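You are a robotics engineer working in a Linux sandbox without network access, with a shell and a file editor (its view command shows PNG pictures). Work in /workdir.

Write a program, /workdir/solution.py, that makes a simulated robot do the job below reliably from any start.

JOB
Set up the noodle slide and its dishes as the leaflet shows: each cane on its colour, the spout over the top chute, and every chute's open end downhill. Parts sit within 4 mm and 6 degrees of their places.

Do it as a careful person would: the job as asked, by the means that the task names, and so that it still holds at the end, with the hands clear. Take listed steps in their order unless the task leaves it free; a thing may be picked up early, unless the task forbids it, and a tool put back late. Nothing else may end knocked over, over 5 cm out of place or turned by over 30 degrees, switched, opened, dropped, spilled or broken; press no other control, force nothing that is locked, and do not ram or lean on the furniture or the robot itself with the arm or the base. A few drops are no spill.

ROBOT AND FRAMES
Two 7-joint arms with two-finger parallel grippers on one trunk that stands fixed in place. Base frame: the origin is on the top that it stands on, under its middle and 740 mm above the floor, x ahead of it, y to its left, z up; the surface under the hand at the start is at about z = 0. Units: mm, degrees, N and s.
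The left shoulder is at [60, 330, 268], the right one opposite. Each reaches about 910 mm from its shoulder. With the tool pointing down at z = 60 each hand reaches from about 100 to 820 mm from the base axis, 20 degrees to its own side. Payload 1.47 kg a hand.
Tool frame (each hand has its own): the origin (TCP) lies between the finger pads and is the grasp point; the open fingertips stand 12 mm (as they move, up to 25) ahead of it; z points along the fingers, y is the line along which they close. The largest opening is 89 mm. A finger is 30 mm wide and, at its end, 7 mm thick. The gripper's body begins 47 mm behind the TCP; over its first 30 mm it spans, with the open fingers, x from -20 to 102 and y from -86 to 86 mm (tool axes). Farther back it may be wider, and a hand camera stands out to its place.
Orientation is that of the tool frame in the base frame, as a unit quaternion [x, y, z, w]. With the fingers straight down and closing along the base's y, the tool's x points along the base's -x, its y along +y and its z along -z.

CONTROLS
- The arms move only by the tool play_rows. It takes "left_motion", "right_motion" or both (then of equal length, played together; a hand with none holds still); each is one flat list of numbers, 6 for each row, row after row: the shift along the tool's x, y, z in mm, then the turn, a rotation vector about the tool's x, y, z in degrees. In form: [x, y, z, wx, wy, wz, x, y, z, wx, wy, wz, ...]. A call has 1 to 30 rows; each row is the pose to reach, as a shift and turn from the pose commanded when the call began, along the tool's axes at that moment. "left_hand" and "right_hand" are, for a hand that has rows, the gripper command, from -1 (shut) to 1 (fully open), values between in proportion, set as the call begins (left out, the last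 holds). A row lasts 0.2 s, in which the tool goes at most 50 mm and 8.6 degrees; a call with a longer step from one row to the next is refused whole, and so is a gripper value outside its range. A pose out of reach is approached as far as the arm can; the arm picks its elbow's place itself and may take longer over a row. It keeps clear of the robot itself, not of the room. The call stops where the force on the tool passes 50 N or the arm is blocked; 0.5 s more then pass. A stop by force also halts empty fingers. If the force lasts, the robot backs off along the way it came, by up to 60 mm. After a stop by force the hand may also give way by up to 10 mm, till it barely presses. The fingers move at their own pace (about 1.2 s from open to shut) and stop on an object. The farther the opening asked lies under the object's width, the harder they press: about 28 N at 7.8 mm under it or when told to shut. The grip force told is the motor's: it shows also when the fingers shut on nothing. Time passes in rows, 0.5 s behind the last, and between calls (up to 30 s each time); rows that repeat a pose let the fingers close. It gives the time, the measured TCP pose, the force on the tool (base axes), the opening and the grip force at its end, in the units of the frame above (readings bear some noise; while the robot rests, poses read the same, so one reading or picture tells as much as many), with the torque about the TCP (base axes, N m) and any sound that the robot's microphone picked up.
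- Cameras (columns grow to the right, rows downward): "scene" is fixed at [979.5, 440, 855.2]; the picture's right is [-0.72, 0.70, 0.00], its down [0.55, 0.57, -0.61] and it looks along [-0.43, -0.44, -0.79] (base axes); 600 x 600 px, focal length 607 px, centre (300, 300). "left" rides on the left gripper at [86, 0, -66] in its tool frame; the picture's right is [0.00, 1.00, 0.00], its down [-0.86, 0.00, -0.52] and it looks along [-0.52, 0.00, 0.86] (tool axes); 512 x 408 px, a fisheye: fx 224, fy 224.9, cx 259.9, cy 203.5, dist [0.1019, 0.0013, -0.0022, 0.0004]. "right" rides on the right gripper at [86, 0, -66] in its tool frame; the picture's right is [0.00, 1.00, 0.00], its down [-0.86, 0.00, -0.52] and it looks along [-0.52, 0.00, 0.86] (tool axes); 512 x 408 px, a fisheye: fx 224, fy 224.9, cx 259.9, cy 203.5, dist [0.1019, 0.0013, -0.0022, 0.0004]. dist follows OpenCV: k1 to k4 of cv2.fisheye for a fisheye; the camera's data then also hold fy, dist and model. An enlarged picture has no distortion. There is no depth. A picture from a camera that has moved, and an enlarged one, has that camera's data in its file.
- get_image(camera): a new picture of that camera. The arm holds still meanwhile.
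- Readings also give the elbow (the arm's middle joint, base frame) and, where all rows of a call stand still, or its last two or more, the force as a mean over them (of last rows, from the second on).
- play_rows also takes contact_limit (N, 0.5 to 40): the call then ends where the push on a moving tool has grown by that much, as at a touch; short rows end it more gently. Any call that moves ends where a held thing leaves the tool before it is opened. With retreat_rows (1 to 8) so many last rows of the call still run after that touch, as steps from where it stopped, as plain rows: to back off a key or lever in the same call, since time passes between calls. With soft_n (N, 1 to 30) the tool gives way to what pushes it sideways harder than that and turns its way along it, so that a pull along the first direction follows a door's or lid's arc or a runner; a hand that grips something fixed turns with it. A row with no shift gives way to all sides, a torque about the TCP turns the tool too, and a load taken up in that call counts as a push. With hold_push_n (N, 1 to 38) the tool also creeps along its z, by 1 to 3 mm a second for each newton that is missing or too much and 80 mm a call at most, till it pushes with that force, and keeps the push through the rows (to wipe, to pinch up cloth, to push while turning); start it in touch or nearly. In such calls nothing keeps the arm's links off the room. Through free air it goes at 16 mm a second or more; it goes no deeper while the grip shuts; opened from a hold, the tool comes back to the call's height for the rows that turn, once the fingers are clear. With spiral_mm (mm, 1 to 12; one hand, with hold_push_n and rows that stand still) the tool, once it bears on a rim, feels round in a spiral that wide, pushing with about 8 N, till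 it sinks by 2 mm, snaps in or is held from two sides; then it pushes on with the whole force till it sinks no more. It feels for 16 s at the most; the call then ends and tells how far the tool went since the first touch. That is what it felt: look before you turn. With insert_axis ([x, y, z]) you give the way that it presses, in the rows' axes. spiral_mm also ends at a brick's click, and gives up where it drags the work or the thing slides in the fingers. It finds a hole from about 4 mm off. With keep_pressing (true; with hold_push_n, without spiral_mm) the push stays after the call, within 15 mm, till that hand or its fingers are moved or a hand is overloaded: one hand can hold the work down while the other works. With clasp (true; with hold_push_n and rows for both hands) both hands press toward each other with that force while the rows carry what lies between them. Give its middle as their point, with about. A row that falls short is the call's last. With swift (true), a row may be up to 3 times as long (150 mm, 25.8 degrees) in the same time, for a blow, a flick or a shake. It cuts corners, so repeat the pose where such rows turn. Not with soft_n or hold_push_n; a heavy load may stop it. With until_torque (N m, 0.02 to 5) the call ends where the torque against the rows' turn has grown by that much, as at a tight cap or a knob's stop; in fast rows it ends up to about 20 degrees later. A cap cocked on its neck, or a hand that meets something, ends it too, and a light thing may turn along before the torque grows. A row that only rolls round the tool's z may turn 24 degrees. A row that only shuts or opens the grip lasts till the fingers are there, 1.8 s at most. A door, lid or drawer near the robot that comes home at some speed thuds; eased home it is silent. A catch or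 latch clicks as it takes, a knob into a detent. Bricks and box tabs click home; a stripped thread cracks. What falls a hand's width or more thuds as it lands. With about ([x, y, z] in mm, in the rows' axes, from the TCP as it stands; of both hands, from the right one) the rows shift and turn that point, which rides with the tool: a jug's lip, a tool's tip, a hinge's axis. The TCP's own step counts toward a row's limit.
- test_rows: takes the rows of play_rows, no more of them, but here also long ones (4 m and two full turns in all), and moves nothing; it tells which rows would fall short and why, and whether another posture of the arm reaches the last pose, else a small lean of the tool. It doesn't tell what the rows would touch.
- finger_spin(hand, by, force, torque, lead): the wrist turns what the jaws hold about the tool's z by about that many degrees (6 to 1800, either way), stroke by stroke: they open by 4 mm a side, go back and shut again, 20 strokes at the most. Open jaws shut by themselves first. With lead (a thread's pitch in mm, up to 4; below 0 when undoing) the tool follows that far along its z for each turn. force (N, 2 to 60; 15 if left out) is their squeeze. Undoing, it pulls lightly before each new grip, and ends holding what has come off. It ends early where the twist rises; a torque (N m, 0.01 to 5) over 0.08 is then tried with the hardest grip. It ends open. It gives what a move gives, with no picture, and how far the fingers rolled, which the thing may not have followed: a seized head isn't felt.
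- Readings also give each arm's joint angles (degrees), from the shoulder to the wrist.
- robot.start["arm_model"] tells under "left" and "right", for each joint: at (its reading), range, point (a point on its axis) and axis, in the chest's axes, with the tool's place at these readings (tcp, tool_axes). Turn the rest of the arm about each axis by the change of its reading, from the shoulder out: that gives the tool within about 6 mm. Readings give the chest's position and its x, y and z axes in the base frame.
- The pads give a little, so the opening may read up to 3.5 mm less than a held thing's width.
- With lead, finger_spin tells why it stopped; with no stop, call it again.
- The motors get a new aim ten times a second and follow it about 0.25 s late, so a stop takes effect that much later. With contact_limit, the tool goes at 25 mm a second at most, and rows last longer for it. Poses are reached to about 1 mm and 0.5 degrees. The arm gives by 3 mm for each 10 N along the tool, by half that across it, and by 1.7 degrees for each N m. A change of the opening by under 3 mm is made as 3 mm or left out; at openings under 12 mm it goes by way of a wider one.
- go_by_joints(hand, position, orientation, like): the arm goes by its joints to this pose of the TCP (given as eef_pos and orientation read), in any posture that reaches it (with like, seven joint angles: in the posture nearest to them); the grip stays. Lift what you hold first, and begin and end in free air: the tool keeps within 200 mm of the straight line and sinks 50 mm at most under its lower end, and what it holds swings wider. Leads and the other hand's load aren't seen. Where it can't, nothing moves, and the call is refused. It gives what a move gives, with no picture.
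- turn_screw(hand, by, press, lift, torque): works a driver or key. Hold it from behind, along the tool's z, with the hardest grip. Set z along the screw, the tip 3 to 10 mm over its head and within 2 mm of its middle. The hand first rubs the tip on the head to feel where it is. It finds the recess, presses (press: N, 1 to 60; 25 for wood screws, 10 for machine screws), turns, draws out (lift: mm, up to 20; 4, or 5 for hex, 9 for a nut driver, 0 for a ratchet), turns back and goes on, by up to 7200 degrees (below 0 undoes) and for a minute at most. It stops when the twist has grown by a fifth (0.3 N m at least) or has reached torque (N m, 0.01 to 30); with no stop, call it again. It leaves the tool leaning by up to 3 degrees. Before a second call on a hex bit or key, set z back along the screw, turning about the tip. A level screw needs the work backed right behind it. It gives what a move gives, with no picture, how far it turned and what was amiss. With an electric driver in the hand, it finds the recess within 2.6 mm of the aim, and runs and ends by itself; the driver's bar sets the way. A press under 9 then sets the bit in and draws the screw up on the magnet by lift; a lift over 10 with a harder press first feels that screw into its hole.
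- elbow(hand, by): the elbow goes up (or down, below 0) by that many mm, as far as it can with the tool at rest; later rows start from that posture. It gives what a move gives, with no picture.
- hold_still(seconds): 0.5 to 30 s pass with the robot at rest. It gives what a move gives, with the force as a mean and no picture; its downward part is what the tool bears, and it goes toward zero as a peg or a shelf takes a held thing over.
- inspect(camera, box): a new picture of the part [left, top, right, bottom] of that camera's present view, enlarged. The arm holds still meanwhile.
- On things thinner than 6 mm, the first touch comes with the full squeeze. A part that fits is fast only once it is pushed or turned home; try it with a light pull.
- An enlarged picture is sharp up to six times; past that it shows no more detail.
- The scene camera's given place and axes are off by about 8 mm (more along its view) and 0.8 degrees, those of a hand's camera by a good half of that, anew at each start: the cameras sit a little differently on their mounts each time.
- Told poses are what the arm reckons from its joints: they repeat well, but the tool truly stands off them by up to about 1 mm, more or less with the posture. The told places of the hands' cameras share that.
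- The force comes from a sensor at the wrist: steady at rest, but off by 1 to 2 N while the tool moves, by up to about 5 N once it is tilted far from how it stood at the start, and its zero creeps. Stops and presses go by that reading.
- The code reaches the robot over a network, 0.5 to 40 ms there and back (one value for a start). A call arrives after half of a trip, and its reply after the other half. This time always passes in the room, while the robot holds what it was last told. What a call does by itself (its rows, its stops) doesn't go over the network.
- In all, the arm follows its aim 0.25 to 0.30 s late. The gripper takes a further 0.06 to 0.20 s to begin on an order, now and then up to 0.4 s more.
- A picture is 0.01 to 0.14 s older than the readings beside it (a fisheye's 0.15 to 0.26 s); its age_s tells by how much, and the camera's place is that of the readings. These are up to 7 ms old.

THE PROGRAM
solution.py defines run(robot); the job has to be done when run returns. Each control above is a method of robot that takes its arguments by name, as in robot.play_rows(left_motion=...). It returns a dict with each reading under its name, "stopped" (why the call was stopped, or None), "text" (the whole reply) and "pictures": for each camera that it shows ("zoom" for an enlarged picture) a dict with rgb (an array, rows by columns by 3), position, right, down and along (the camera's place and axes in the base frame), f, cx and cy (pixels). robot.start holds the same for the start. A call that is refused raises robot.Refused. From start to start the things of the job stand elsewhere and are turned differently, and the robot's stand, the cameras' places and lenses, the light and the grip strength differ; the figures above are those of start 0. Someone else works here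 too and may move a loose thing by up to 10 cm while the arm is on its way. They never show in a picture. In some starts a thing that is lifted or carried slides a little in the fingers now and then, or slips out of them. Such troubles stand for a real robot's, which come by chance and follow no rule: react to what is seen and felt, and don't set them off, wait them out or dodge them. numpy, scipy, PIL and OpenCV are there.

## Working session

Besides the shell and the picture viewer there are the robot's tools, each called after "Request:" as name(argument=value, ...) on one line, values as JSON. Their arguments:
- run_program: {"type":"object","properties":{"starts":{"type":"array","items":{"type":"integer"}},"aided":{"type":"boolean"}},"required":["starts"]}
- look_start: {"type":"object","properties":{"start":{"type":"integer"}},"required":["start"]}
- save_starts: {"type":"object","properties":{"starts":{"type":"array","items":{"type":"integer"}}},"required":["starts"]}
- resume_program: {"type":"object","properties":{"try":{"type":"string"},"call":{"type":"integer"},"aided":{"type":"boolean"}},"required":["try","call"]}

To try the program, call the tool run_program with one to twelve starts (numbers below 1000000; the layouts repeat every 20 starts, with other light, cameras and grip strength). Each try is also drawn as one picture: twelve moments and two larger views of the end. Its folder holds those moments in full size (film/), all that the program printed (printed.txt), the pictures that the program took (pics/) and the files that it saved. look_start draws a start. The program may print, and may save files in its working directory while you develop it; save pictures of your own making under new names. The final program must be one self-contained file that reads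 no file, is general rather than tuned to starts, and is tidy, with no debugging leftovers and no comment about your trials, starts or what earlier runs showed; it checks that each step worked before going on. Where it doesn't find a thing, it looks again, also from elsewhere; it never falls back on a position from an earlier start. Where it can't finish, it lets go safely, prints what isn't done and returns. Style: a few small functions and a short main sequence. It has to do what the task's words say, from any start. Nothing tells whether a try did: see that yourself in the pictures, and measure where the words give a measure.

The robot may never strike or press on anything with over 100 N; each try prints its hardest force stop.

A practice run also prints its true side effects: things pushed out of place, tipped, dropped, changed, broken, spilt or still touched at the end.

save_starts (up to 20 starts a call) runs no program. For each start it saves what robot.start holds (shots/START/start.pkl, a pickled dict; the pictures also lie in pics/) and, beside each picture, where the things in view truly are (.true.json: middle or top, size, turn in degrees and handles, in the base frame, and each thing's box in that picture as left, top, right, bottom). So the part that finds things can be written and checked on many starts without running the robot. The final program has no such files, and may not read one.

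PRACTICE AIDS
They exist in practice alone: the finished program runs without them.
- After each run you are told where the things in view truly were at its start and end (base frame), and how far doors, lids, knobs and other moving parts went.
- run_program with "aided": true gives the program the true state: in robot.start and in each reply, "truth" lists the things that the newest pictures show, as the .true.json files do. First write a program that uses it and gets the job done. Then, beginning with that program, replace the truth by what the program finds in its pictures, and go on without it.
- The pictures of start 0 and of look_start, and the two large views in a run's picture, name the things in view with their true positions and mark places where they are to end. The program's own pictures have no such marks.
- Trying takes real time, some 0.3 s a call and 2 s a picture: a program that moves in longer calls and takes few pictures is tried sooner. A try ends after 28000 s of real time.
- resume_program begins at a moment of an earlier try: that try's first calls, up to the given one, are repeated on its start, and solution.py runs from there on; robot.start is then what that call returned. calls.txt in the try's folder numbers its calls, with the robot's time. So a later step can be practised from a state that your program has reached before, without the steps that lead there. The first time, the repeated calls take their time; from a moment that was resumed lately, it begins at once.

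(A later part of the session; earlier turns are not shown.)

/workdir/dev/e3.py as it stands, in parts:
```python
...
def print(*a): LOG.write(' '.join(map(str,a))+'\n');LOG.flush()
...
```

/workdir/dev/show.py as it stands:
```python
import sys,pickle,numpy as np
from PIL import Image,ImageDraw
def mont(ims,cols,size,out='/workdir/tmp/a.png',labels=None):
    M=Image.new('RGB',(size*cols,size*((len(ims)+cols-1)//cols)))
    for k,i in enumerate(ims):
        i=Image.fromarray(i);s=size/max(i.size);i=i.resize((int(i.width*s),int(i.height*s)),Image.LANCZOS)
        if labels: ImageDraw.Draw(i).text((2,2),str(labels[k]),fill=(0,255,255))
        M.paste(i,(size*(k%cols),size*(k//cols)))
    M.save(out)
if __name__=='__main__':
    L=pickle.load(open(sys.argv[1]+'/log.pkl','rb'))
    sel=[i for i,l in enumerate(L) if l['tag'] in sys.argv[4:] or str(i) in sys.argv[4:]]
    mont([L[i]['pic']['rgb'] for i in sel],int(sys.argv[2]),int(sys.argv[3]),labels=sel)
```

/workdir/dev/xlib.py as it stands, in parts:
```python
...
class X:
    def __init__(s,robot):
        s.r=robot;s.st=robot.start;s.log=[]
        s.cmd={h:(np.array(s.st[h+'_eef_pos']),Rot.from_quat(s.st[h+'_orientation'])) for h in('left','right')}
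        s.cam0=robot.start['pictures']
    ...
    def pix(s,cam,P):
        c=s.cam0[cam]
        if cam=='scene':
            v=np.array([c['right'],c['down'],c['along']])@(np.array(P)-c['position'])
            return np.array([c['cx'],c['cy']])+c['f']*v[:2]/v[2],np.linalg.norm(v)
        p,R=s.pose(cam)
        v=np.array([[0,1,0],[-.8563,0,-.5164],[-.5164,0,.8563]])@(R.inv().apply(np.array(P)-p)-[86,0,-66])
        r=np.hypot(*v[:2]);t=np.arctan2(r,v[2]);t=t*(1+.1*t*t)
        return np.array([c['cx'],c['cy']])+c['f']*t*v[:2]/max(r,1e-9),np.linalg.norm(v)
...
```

View /workdir/tmp/a.png

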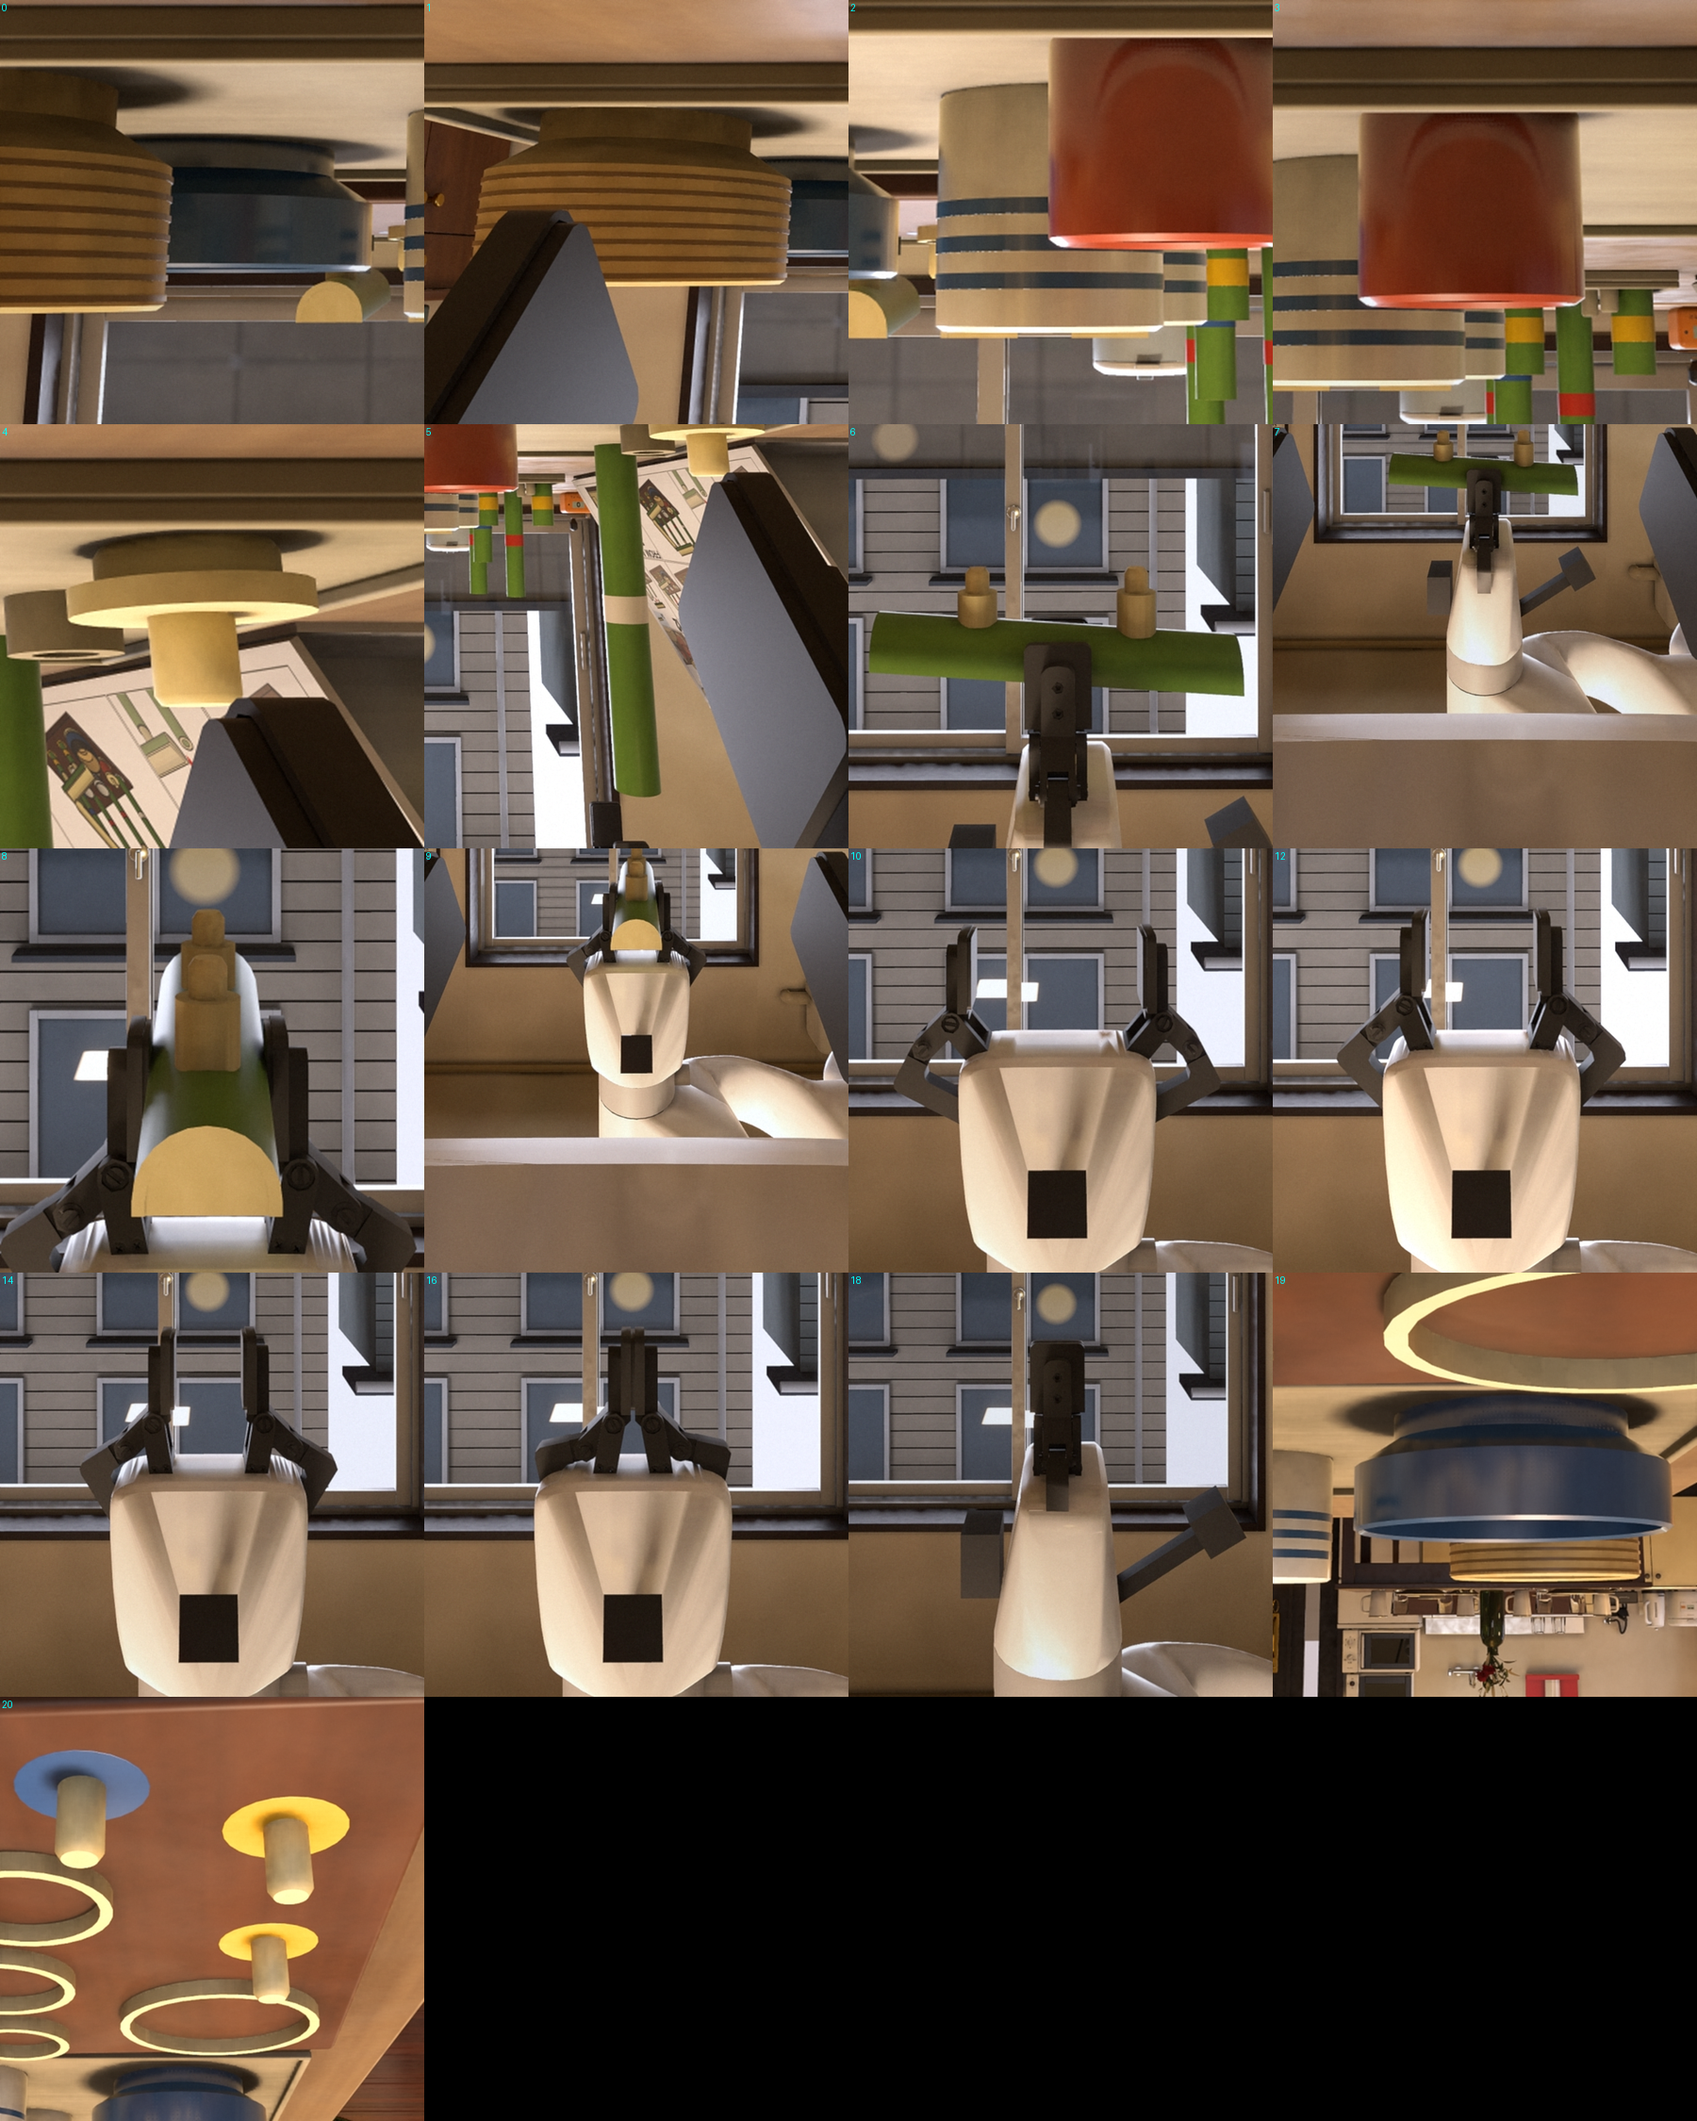

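```bash
cd /workdir; cat > dev/meas.py <<'E'
import pickle,numpy as np,cv2,sys
from scipy.spatial.transform import Rotation as Rot
from scipy.optimize import least_squares
sys.path.insert(0,'/workdir/dev')
from show import mont
def T(p=(0,0,0),w=(0,0,0)):
    M=np.eye(4);M[:3,:3]=Rot.from_rotvec(w,degrees=True).as_matrix();M[:3,3]=p;return M
def ap(M,P): return P@M[:3,:3].T+M[:3,3]
CAL={k:np.zeros(6) for k in('left','right','scene')}
try: CAL=pickle.load(open('/workdir/tmp/cal1.pkl','rb'))
except Exception: pass
class V:
    def __init__(s,l):
        p=l['pic'];s.cam=l['cam'];s.tag=l['tag'];s.rgb=p['rgb'];s.f=p['f'];s.c=np.array([p['cx'],p['cy']])-.5;s.st=l['st']
        s.M=np.eye(4);s.M[:3,:3]=Rot.from_matrix(np.array([p['right'],p['down'],p['along']]).T).as_matrix();s.M[:3,3]=p['position']
        s.im=cv2.GaussianBlur(s.rgb.astype(np.float32),(0,0),.8);s.extra=np.zeros(6)
    def pose(s): c=CAL[s.cam]+s.extra;return s.M@T(c[:3],c[3:])
    def tool(s,h):
        M=np.eye(4);M[:3,:3]=Rot.from_quat(s.st[h+'_orientation']).as_matrix();M[:3,3]=s.st[h+'_eef_pos'];return M
    def proj(s,P):
        q=ap(np.linalg.inv(s.pose()),P);return s.c+s.f*q[...,:2]/q[...,2:]
    def samp(s,u,im=None):
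        u=u.astype(np.float32);return cv2.remap(s.im if im is None else im,u[...,0],u[...,1],cv2.INTER_LINEAR)
    def plane(s,O,a,b,ra,rb,k,grid=10):
        A,B=np.meshgrid(np.arange(ra[0],ra[1],1/k),np.arange(rb[1],rb[0],-1/k))
        im=s.samp(s.proj(np.array(O)+A[...,None]*np.array(a)+B[...,None]*np.array(b)),s.rgb).copy()
        im=(255*(im/255.)**.7).astype(np.uint8);o=im.copy()
        for x in range(int(np.ceil(ra[0]/grid))*grid,int(ra[1]),grid):
            cv2.line(o,(int(round((x-ra[0])*k)),0),(int(round((x-ra[0])*k)),im.shape[0]),(0,255,255),1)
        for y in range(int(np.ceil(rb[0]/grid))*grid,int(rb[1]),grid):
            cv2.line(o,(0,int(round((rb[1]-y)*k))),(im.shape[1],int(round((rb[1]-y)*k))),(0,255,255),1)
        im=cv2.addWeighted(im,.7,o,.3,0)
        for x in range(int(np.ceil(ra[0]/grid))*grid,int(ra[1]),grid): cv2.putText(im,str(x),(int((x-ra[0])*k)-8,10),0,.35,(0,255,255))
        for y in range(int(np.ceil(rb[0]/grid))*grid,int(rb[1]),grid): cv2.putText(im,str(y),(0,int((rb[1]-y)*k)+3),0,.35,(0,255,255))
        return im
    def edges(s,P,D,rng):
        u=s.proj(P);d=s.proj(P+.1*D)-u;n=np.c_[-d[:,1],d[:,0]];n/=np.linalg.norm(n,axis=1)[:,None]
        t=np.arange(-rng,rng+.01,.25);c=s.samp(u[:,None]+t[None,:,None]*n[:,None])
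        g=np.linalg.norm(c[:,4:]-c[:,:-4],axis=2);t=t[2:-2];i=g.argmax(1)
        ok=(g.max(1)>6)&(i>0)&(i<len(t)-1)&(u>8).all(1)&(u<s.rgb.shape[0]-8).all(1)
        return u+t[i][:,None]*n,n,ok
def load(r): return [V(l) for l in pickle.load(open(f'/workdir/runs/{r}/log.pkl','rb'))]
def circ(x,y,z,r,n=40):
    a=np.arange(n)*2*np.pi/n;return np.c_[x+r*np.cos(a),y+r*np.sin(a),z+0*a],np.c_[-np.sin(a),np.cos(a),0*a]
def save(im): cv2.imwrite('/workdir/tmp/a.png',im[...,::-1])
E
cat > tmp/t.py <<'E'
from meas import *
A=load('004_start1');B=load('005_start1')
for v in A[1:9]+B[:6]:
    M=np.linalg.inv(v.tool(v.cam))@v.M;print(v.cam,np.round(M[:3,3],1),np.round(M[:3,2],4))
W=T([598,-27,0],[0,0,93])
save(A[1].plane(ap(W,np.array([0,0,14.])),W[:3,0],W[:3,1],(-150,150),(-130,130),3,20))
E
PYTHONPATH=dev python3 tmp/t.py
```

```text
Traceback (most recent call last):
  File "/workdir/tmp/t.py", line 1, in <module>
    from meas import *
  File "/workdir/dev/meas.py", line 1, in <module>
    import pickle,numpy as np,cv2,sys
ModuleNotFoundError: No module named 'cv2'
```

View /workdir/tmp/a.png

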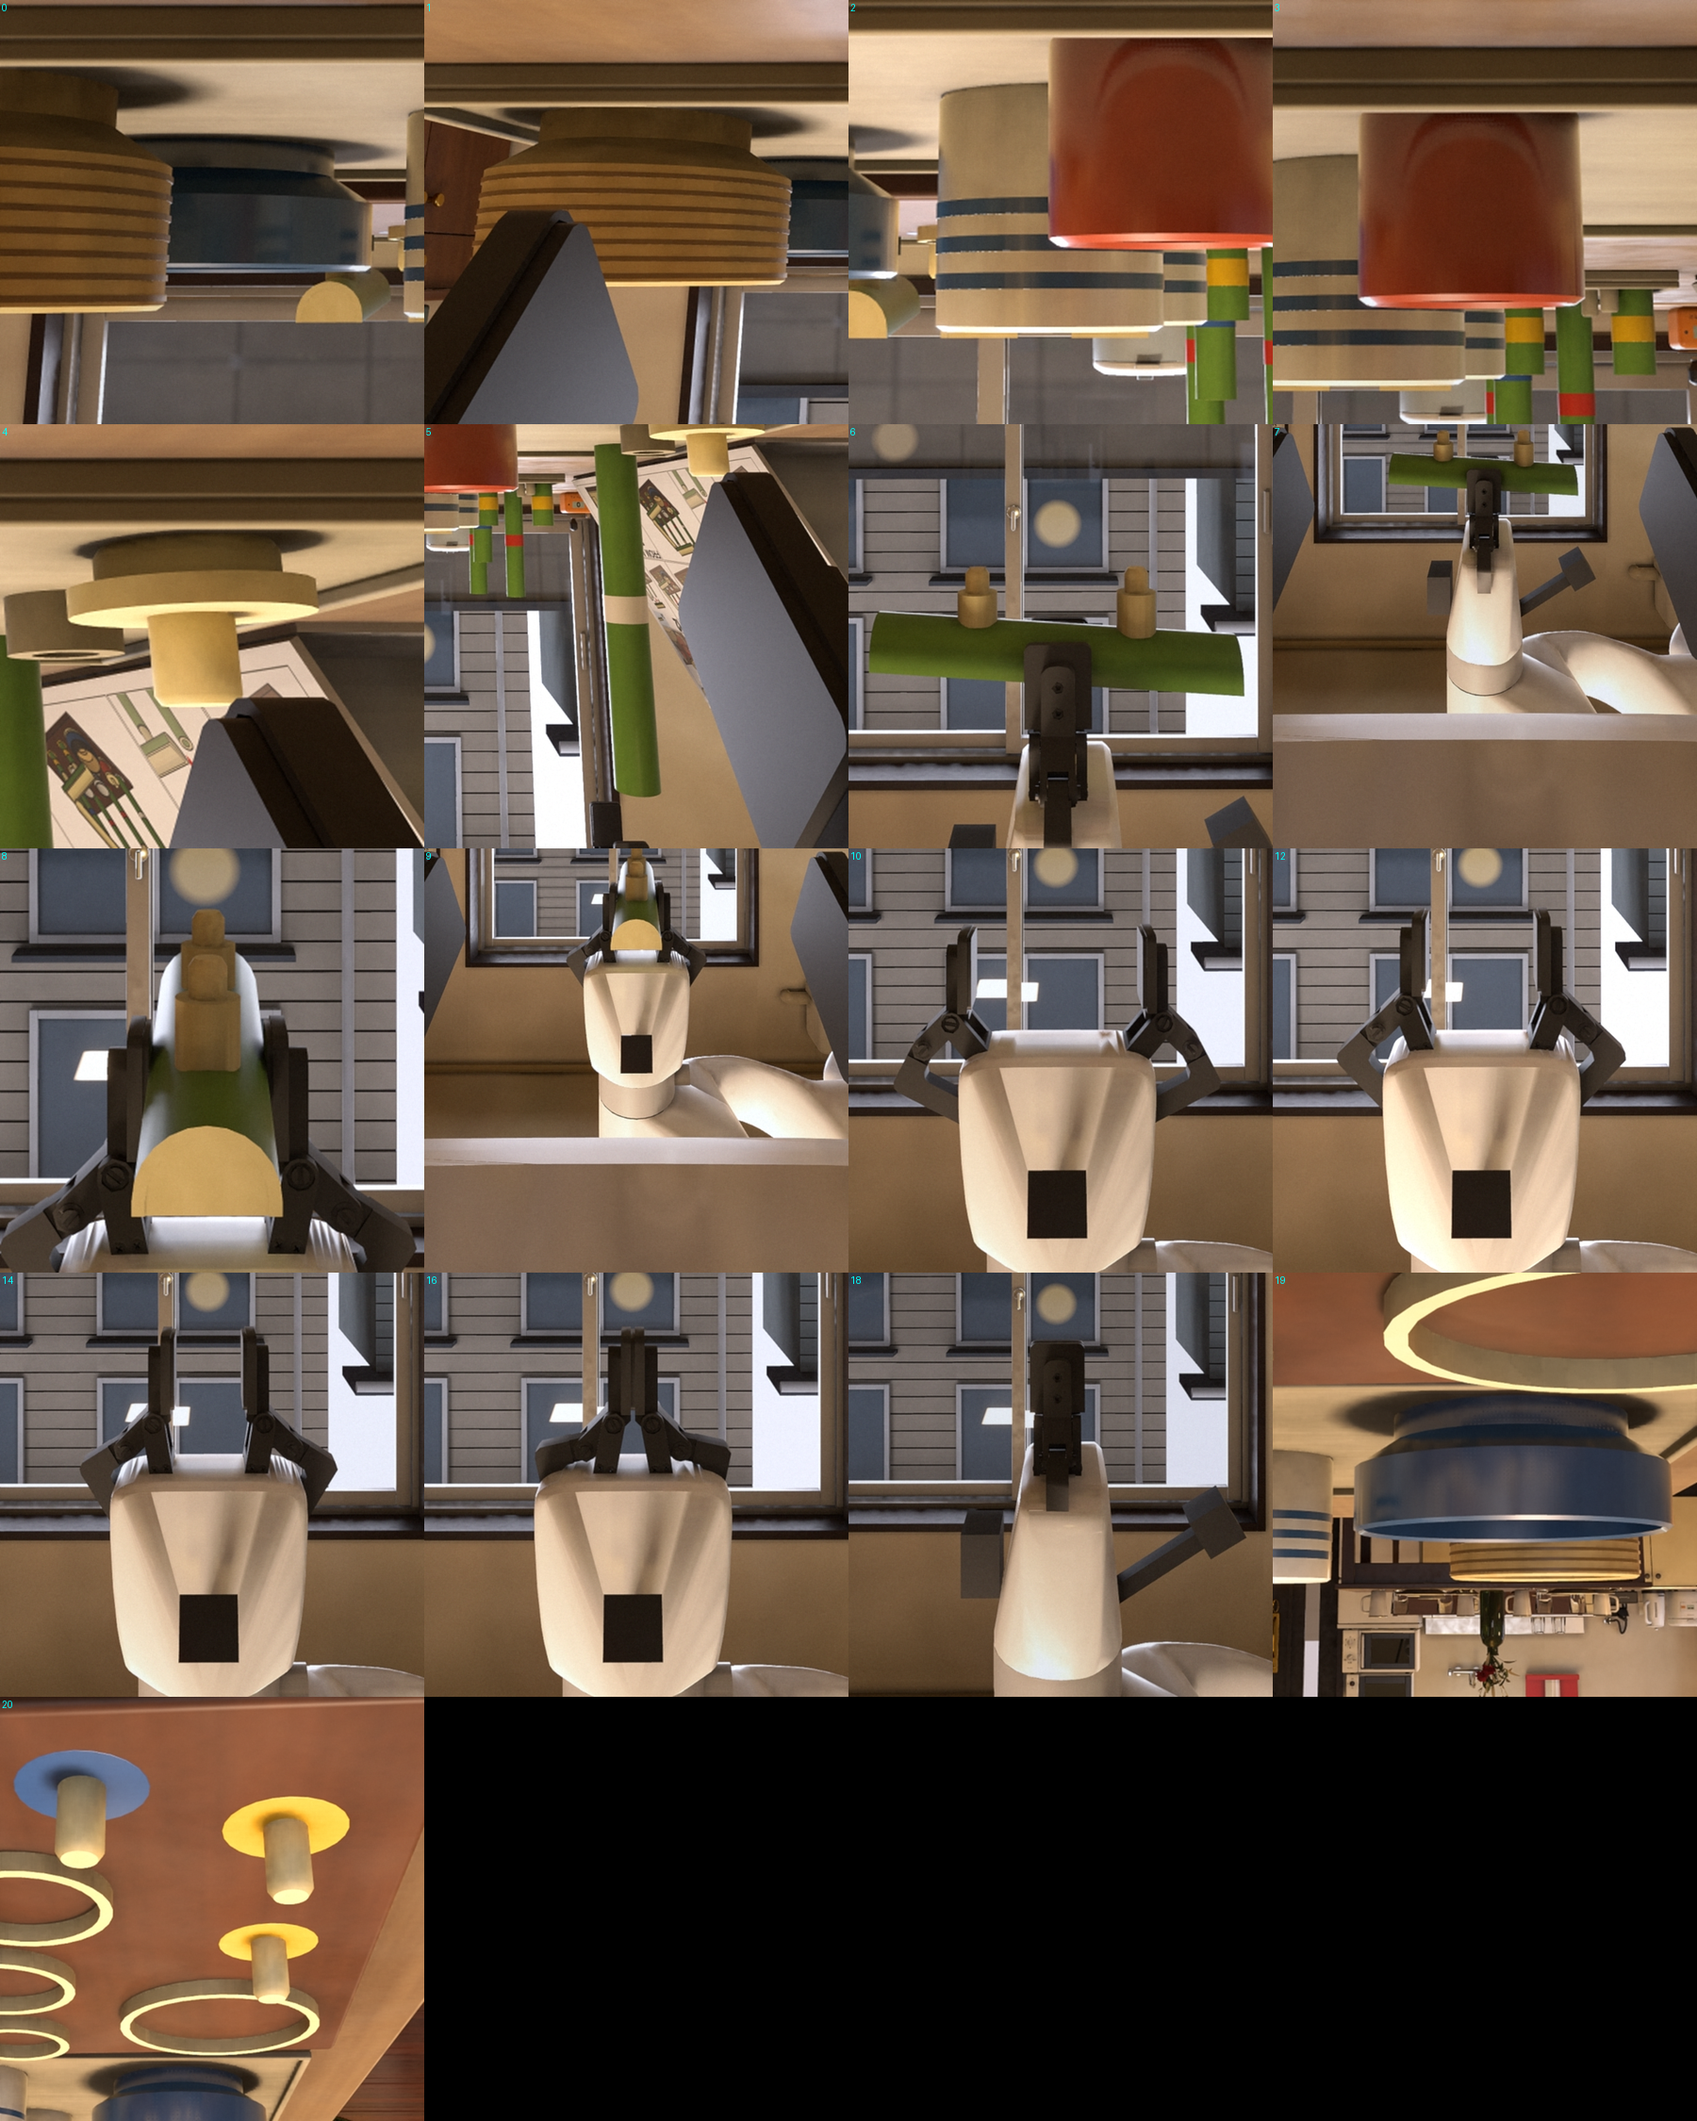

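```bash
cd /workdir; echo $PYTHONPATH; cat > py <<'E'
#!/bin/bash
rm -f /workdir/tmp/a.png
PYTHONPATH=$PYTHONPATH:/workdir/dev OMP_NUM_THREADS=1 OPENBLAS_NUM_THREADS=1 exec python3 "$@"
E
chmod +x py; ./py tmp/t.py
```

```text
right [ 87.3  -0.3 -65.8] [-0.5157 -0.0015  0.8568]
right [ 87.3  -0.3 -65.8] [-0.5158 -0.0016  0.8567]
right [ 87.4  -0.4 -65.9] [-0.5159 -0.0016  0.8566]
right [ 87.4  -0.4 -66. ] [-0.516  -0.0016  0.8566]
right [ 87.7  -0.  -65.6] [-5.187e-01 -6.000e-04  8.550e-01]
right [ 87.2   0.  -65.5] [-0.5171  0.0012  0.8559]
right [ 87.6   0.  -65.9] [-0.516  -0.0012  0.8566]
right [ 87.2  -0.2 -65.6] [-0.5167 -0.0017  0.8562]
left [ 85.4  -0.2 -64.4] [-0.5164 -0.0011  0.8564]
left [ 85.2  -0.1 -64.2] [-0.5139 -0.0012  0.8578]
left [ 85.6  -0.2 -64.3] [-5.162e-01  1.000e-04  8.565e-01]
left [ 85.3  -0.6 -65.2] [-0.5167  0.003   0.8561]
left [ 85.6  -0.1 -63.9] [-0.5178  0.0012  0.8555]
left [ 85.2  -0.1 -64.6] [-0.515  -0.0027  0.8572]
```

View /workdir/tmp/a.png

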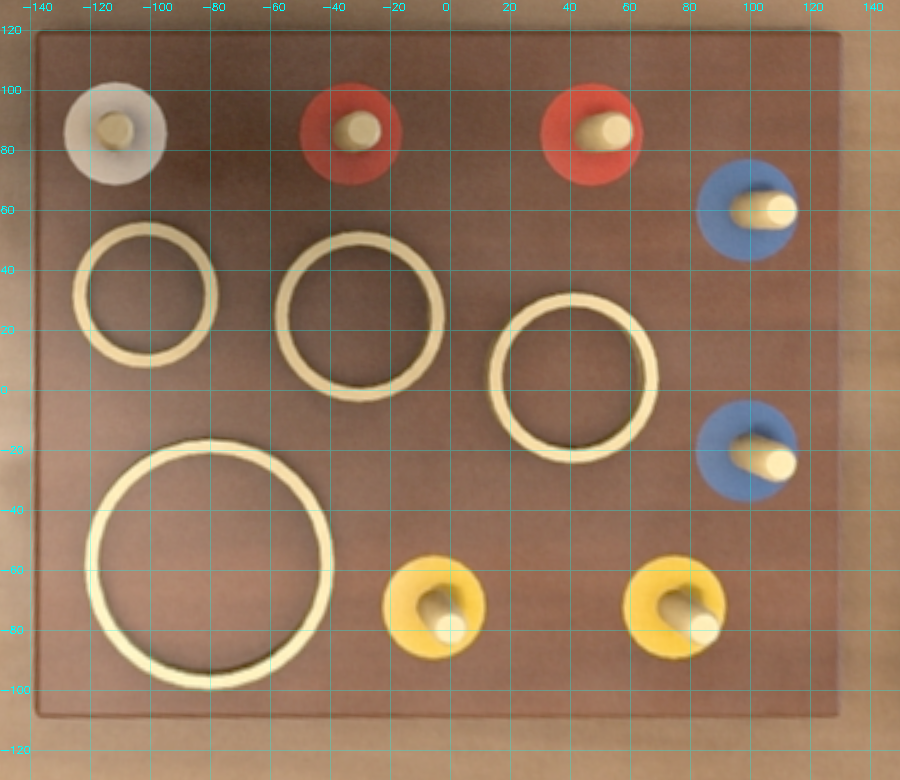

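```bash
cd /workdir; cat > tmp/ba.py <<'E'
from meas import *
np.set_printoptions(precision=2,suppress=True,linewidth=150)
for k in CAL: CAL[k]=np.zeros(6)
Vs=[v for v in load('004_start1')+load('005_start1') if v.tag=='base']
W=T([598,-27,0],[0,0,93])
xy=[(-108,80),(-29,80),(51,80),(103,55),(103,-25),(79,-77),(-1,-77),(-98,27),(-27,20),(43,-1),(-76,-62)]
x0=np.r_[np.ravel(xy),14,19,17,20,24,37,4,np.zeros(3),np.zeros(18),np.zeros(3*len(Vs))]
def model(x):
    C=[];c=x[:22].reshape(-1,2);zb,zr,rd,r1,r2,r3,w=x[22:29]
    for p in c[:7]:C.append(circ(*p,zb,rd))
    for p,r in zip(c[7:],[r1,r2,r2,r3]):C+= [circ(*p,zr,r),circ(*p,zr,r+w)]
    t=np.linspace(-.9,.9,15);o=np.ones(15)
    for sg in(1,-1):
        C.append((np.c_[135*sg*o,115*t,zb*o],np.c_[0*o,o,0*o]));C.append((np.c_[135*t,115*sg*o,zb*o],np.c_[o,0*o,0*o]))
    M=W@T([x[29],x[30],0],[0,0,x[31]])
    for i,k in enumerate(CAL):CAL[k]=x[32+6*i:38+6*i]
    for i,v in enumerate(Vs):v.extra[:3]=v.M[:3,:3].T@x[50+3*i:53+3*i]
    return ap(M,np.vstack([c[0] for c in C])),np.vstack([c[1] for c in C])@M[:3,:3].T
P,D=model(x0);obs=[]
mid=ap(W,np.vstack([circ(*p,19,r)[0] for p,r in zip(xy[7:],[22,26,26,39])]))
for v in Vs:
    u=v.proj(mid);S=np.stack(np.meshgrid(np.arange(-30,31),np.arange(-30,31)),-1).reshape(-1,1,2)
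    b=S[v.samp(u[None]+S)[...,1].mean(1).argmax()];obs.append(v.proj(P)+b)
def prior(x): return np.r_[(x[32:50]/np.tile([5,5,5,.5,.5,.5],3)),x[50:]/.3]
def f(x):
    P,D=model(x);return np.r_[np.concatenate([(v.proj(P)-o).ravel()[::7] for v,o in zip(Vs,obs)])/10,prior(x),(x-x0)[:32]*3]
x=least_squares(f,x0).x
for rng in[4,3,2.5,2,2,2]:
    P,D=model(x);obs=[v.edges(P,D,rng) for v in Vs]
    def f(x):
        P,D=model(x);return np.r_[np.concatenate([((v.proj(P)-o)*n).sum(1)[ok] for v,(o,n,ok) in zip(Vs,obs)]),prior(x)*.3]
    r=least_squares(f,x,loss='soft_l1',f_scale=.3,max_nfev=15);x=r.x;print(rng,len(r.fun),np.median(abs(r.fun)))
print(x[:22].reshape(-1,2).tolist().__repr__()[:0],x[:22],x[22:32]);print(x[32:50].reshape(3,6));print([v.cam[0] for v in Vs],x[50:])
model(x);pickle.dump(CAL,open('tmp/cal1.pkl','wb'))
E
./py tmp/ba.py
```

```text
4 5396 0.2731896296447575
3 6355 0.16926706602676
2.5 6543 0.2254073997608531
2 6472 0.235243585114885
2 6482 0.2376850939719075
2 6486 0.2400053387803015
 [-108.19   81.72  -29.24   81.65   51.66   81.59  104.12   56.29  104.02  -24.54   79.71  -77.1    -1.06  -77.12  -98.07   28.08  -27.26   20.93
   43.47    0.71  -76.86  -60.93] [15.56 21.63 17.07 19.75 23.76 36.86  4.13  0.09 -0.09 -0.2 ]
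[[ -3.66   2.64 -16.96  -0.13  -0.58   0.37]
 [  3.18   4.07  -2.52  -0.02   0.1    0.17]
 [ -7.52  -8.93 -22.66  -0.59   0.    -0.62]]
['s', 'r', 'r', 'r', 'r', 'l', 'l', 'l', 'l', 'l'] [-0.01 -0.    0.02  0.42 -0.15  0.31  0.38 -0.05 -0.06  1.24 -0.29  0.14  0.23 -0.93 -0.29 -1.65  0.14 -0.54 -1.32 -0.18 -0.02 -0.75  0.43 -0.71
  0.21  0.5   0.62 -0.42  0.3   0.24]
```

```bash
cd /workdir; sed -i "s/if v.tag=='base'\]/if v.tag=='base'][:8]/; s/for rng in\[4,3,2.5,2,2,2\]/for rng in[4,4,3,3,3,2.5,2,2,2]/" tmp/ba.py; cat >> tmp/ba.py <<'E'
P,D=model(x);ims=[]
for v in Vs:
    o,n,ok=v.edges(P,D,2);print(v.cam,ok.mean().round(2),np.median(abs(((v.proj(P)-o)*n).sum(1)[ok])).round(2))
E
./py tmp/ba.py
```

```text
4 4552 0.2257882509376861
4 5164 0.17455089052985004
3 5237 0.22508167661656717
3 5253 0.2349037147614509
3 5257 0.23612803998662246
2.5 5237 0.23708070013471497
2 5182 0.2326527055155445
2 5184 0.23866656428198416
2 5180 0.23794701328230705
 [-108.16   81.66  -29.18   81.6    51.77   81.54  104.24   56.23  104.13  -24.64   79.81  -77.24   -1.    -77.26  -98.05   28.01  -27.21   20.86
   43.57    0.62  -76.86  -61.04] [15.19 21.25 17.08 19.76 23.78 36.88  4.13  0.47  0.29 -0.1 ]
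[[ -3.04   1.14 -16.73  -0.26  -0.48   0.29]
 [  3.06   3.78  -2.44  -0.02   0.12   0.08]
 [ -6.68  -9.23 -22.73  -0.6   -0.05  -0.69]]
['s', 'r', 'r', 'r', 'r', 'l', 'l', 'l'] [-0.01 -0.    0.02  0.52  0.3   0.28  0.11  0.03 -0.07  0.88  0.01  0.07  0.17 -0.47 -0.17 -1.56 -0.56 -0.07 -0.51 -0.03  0.36 -0.35  1.85 -0.37]
scene 0.95 0.25
right 0.99 0.25
right 0.98 0.25
right 0.99 0.25
right 0.96 0.25
left 0.98 0.25
left 0.95 0.25
left 0.98 0.25
```

```bash
cd /workdir; sed -i 's/return u+t\[i\]\[:,None\]\*n,n,ok/w=np.clip(g-.6*g.max(1,keepdims=True),0,None)*(abs(t-t[i][:,None])<1.3)+1e-9\n        return u+((w*t).sum(1)\/w.sum(1))[:,None]*n,n,ok/' dev/meas.py; cat > tmp/ba2.py <<'E'
from meas import *
np.set_printoptions(precision=2,suppress=True,linewidth=150)
A=load('004_start1');B=load('005_start1')
Vs=[v for v in A+B if v.tag=='base'][:8]+[v for v in A+B if v.tag=='tray']
W=T([598,-27,0],[0,0,93])
xy=[-108.16,81.66,-29.18,81.6,51.77,81.54,104.24,56.23,104.13,-24.64,79.81,-77.24,-1.,-77.26,-98.05,28.01,-27.21,20.86,43.57,0.62,-76.86,-61.04]
x0=np.r_[np.ravel(xy),15.2,21.2,17,20,24,37,4,.5,.3,-.1,np.concatenate(list(CAL.values())),135,115,np.zeros(3*len(Vs))]
K=[circ(475,295,101,12),circ(430,335,146,12),circ(475,375,146,12),circ(475,215,56,12),circ(545,-235,52,23),circ(650,-255,40,48),circ(562,-337,52,23),circ(670,-386,50,39.7)]
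def model(x):
    C=[];c=x[:22].reshape(-1,2);zb,zr,rd,r1,r2,r3,w=x[22:29]
    for p in c[:7]:C.append(circ(*p,zb,rd))
    for p,r in zip(c[7:],[r1,r2,r2,r3]):C+= [circ(*p,zr,r),circ(*p,zr,r+w)]
    t=np.linspace(-.9,.9,15);o=np.ones(15)
    for sg in(1,-1):
        C.append((np.c_[x[50]*sg*o,115*t,zb*o],np.c_[0*o,o,0*o]));C.append((np.c_[135*t,x[51]*sg*o,zb*o],np.c_[o,0*o,0*o]))
    M=W@T([x[29],x[30],0],[0,0,x[31]])
    for i,k in enumerate(CAL):CAL[k]=x[32+6*i:38+6*i]
    for i,v in enumerate(Vs):v.extra[:3]=v.M[:3,:3].T@x[52+3*i:55+3*i]
    return np.vstack([ap(M,np.vstack([c[0] for c in C]))]+[k[0] for k in K]),np.vstack([np.vstack([c[1] for c in C])@M[:3,:3].T]+[k[1] for k in K])
def prior(x): return np.r_[(x[32:50]/np.tile([5,5,20,.5,.5,.5],3)),x[52:]/.3]
x=x0
for rng in[4,4,3,3,2.5,2,2]:
    P,D=model(x);obs=[v.edges(P,D,rng) for v in Vs]
    def f(x):
        P,D=model(x);return np.r_[np.concatenate([((v.proj(P)-o)*n).sum(1)[ok] for v,(o,n,ok) in zip(Vs,obs)]),prior(x)*.3]
    r=least_squares(f,x,loss='soft_l1',f_scale=.3,max_nfev=15);x=r.x
print(rng,len(r.fun),np.median(abs(r.fun)))
print(x[:22],x[22:32]);print(x[32:50].reshape(3,6));print([v.cam[0] for v in Vs],x[50:])
model(x);pickle.dump(CAL,open('tmp/cal1.pkl','wb'))
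E
./py tmp/ba2.py
```

```text
2 7195 0.08214047880209153
[-106.86   79.85  -28.83   79.88   51.1    79.89  103.03   54.92  103.    -24.99   79.01  -76.96   -0.87  -77.05  -96.84   26.84  -26.88   19.87
   43.06   -0.07  -75.82  -61.1 ] [15.89 21.95 16.89 19.49 23.47 36.43  4.12 -0.77 -0.01 -0.22]
[[ -4.62   0.48 -13.22  -0.26  -0.43   0.38]
 [  3.05   3.43   1.54  -0.02   0.11   0.13]
 [ -5.11  -8.97 -11.86  -0.65  -0.06  -0.65]]
['s', 'r', 'r', 'r', 'r', 'l', 'l', 'l', 'r', 'r', 'r', 'l'] [133.54 114.19  -0.02   0.01   0.01   1.17   0.53   0.2    1.39   0.56  -0.13   2.07   0.1    0.14   1.03  -0.3   -0.27  -0.14  -0.53  -0.17  -0.21
  -0.16   0.3   -0.36   0.29  -0.36   0.17  -0.37   0.5    0.43   0.03   0.22   2.01  -0.19  -0.15  -0.04   0.08   0.08]
```

```bash
cd /workdir; cat > tmp/t.py <<'E'
from meas import *
C=load('006_start1')
def side(v,p,ra,rb,k,g=10):
    p=np.array(p,float);d=p-v.pose()[:3,3];a=np.cross(d,[0,0,1]);a/=np.linalg.norm(a);print(np.linalg.norm(d).round(),v.pose()[2,3].round())
    return v.plane(p,a,[0,0,1],ra,rb,k,g)
r1=np.hstack([side(C[19],(650,-255,6),(-55,55),(-5,50),5),side(C[1],(670,-386,6),(-45,45),(-5,50),5),side(C[4],(450,-395,6),(-25,25),(-5,50),5),side(C[20],ap(T([598,-27.8,0],[0,0,92.8]),np.array([79,-77,0])),(-15,15),(-5,50),5)])
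v=C[6];M=v.tool('left')
r2=v.plane(M[:3,3]-[0,0,62.6-7],[1,0,0],[0,0,1],(-100,100),(-5,65),7)
save(np.vstack([r1,r2]))
E
./py tmp/t.py
```

```text
319.0 64.0
305.0 48.0
294.0 48.0
266.0 140.0
```

View /workdir/tmp/a.png

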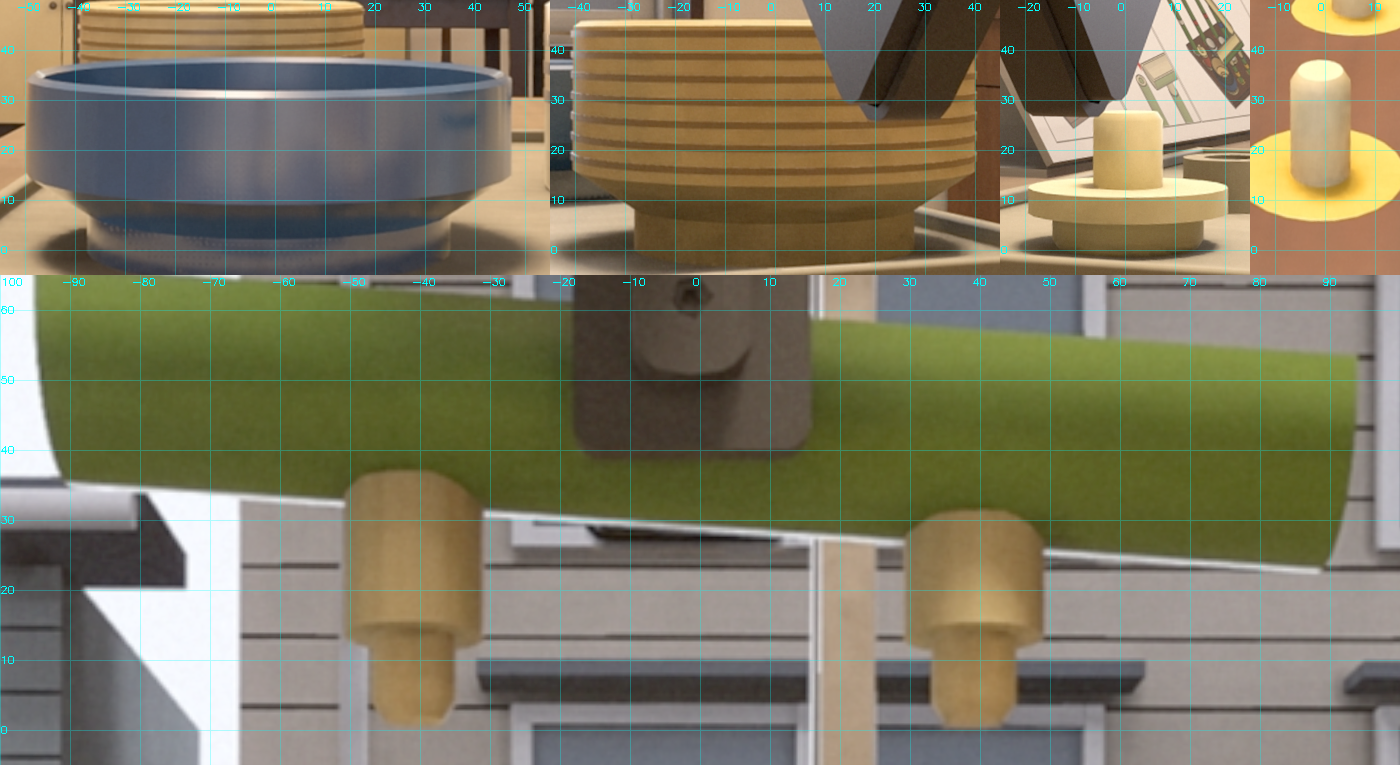

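```bash
cd /workdir; cat > tmp/t.py <<'E'
from meas import *
C=load('006_start1')
def g(i,ax,ra,rb,k):
    v=C[i];M=v.tool('left');print(v.st['left_gripper_width']);return v.plane(M[:3,3],M[:3,ax],M[:3,2],ra,rb,k,20)
r1=np.hstack([g(i,1,(-5,95),(-110,30),3.6) for i in(10,12,14,16)])
r2=np.hstack([g(18,0,(-80,120),(-170,30),2.4),g(7,0,(-150,150),(-270,30),1.6),g(9,1,(-150,150),(-270,30),1.6)])
save(np.vstack([r1[:,:1440],r2[:,:1440]]))
E
./py tmp/t.py; cp tmp/a.png tmp/b.png
```

```text
88.5
57.7
35.6
0.0
0.0
39.5
39.5
```

View /workdir/tmp/b.png

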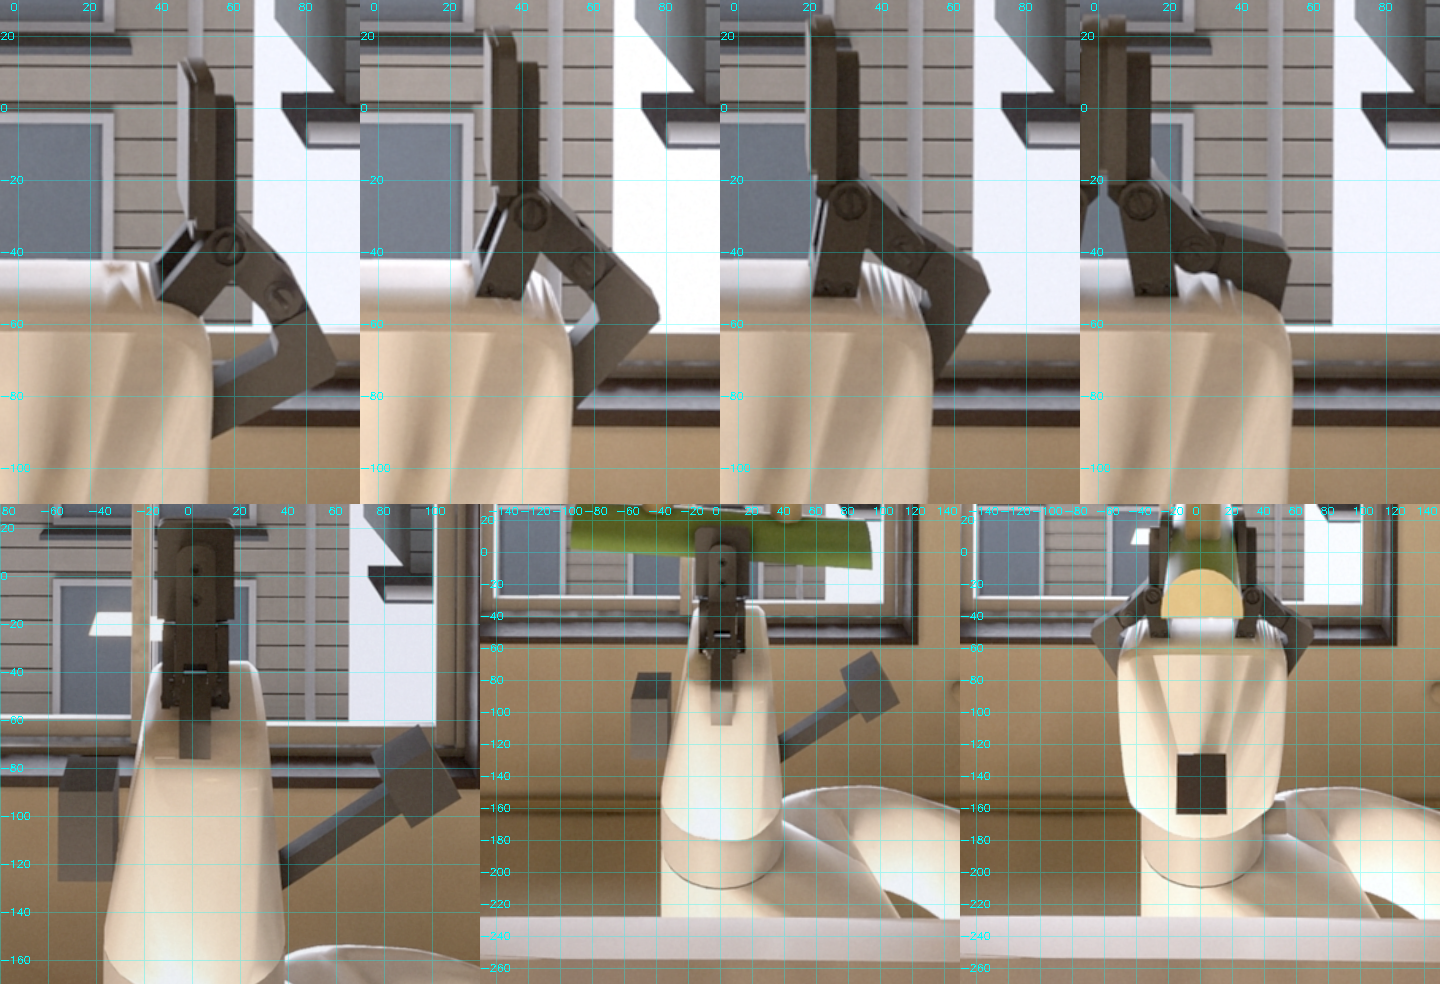

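```bash
cd /workdir; cat > tmp/t.py <<'E'
from meas import *
B=load('005_start1');A=load('004_start1');C=load('006_start1')
S=[v for v in B if v.tag=='spout']
def side(v,p,ra,rb,k,g=10):
    p=np.array(p,float);d=p-v.pose()[:3,3];a=np.cross(d,[0,0,1]);a/=np.linalg.norm(a)
    return v.plane(p,a,[0,0,1],ra,rb,k,g)
ims=[v.plane([320,-305,20],[1,0,0],[0,1,0],(-50,50),(-50,50),4) for v in (S[0],S[2],S[4],S[5])]
for v in (S[0],S[2],S[4],S[5]):print(v.pose()[:3,3].round())
b=[v for v in A if v.tag=='basin'];print([v.pose()[:3,3].round() for v in b])
v=[v for v in B if v.tag=='red'][0]
im2=[b[3].plane([650,-255,16],[1,0,0],[0,1,0],(-50,50),(-50,50),4),b[0].plane([650,-255,16],[1,0,0],[0,1,0],(-50,50),(-50,50),4),v.plane([430,335,146],[1,0,0],[0,1,0],(-20,20),(-20,20),10,5),side(C[5],(450,-235,6),(-110,112.2),(-10,212.2),1.8,20)]
save(np.vstack([np.hstack(ims),np.hstack(im2)]))
E
./py tmp/t.py
```

```text
[ 262. -302.  345.]
[ 445. -162.  290.]
[ 481. -442.  271.]
[ 379. -208.  329.]
[array([ 468., -434.,  410.]), array([ 277., -434.,  329.]), array([ 482., -207.,  338.]), array([ 608., -440.,  405.]), array([ 751., -592.,  887.])]
```

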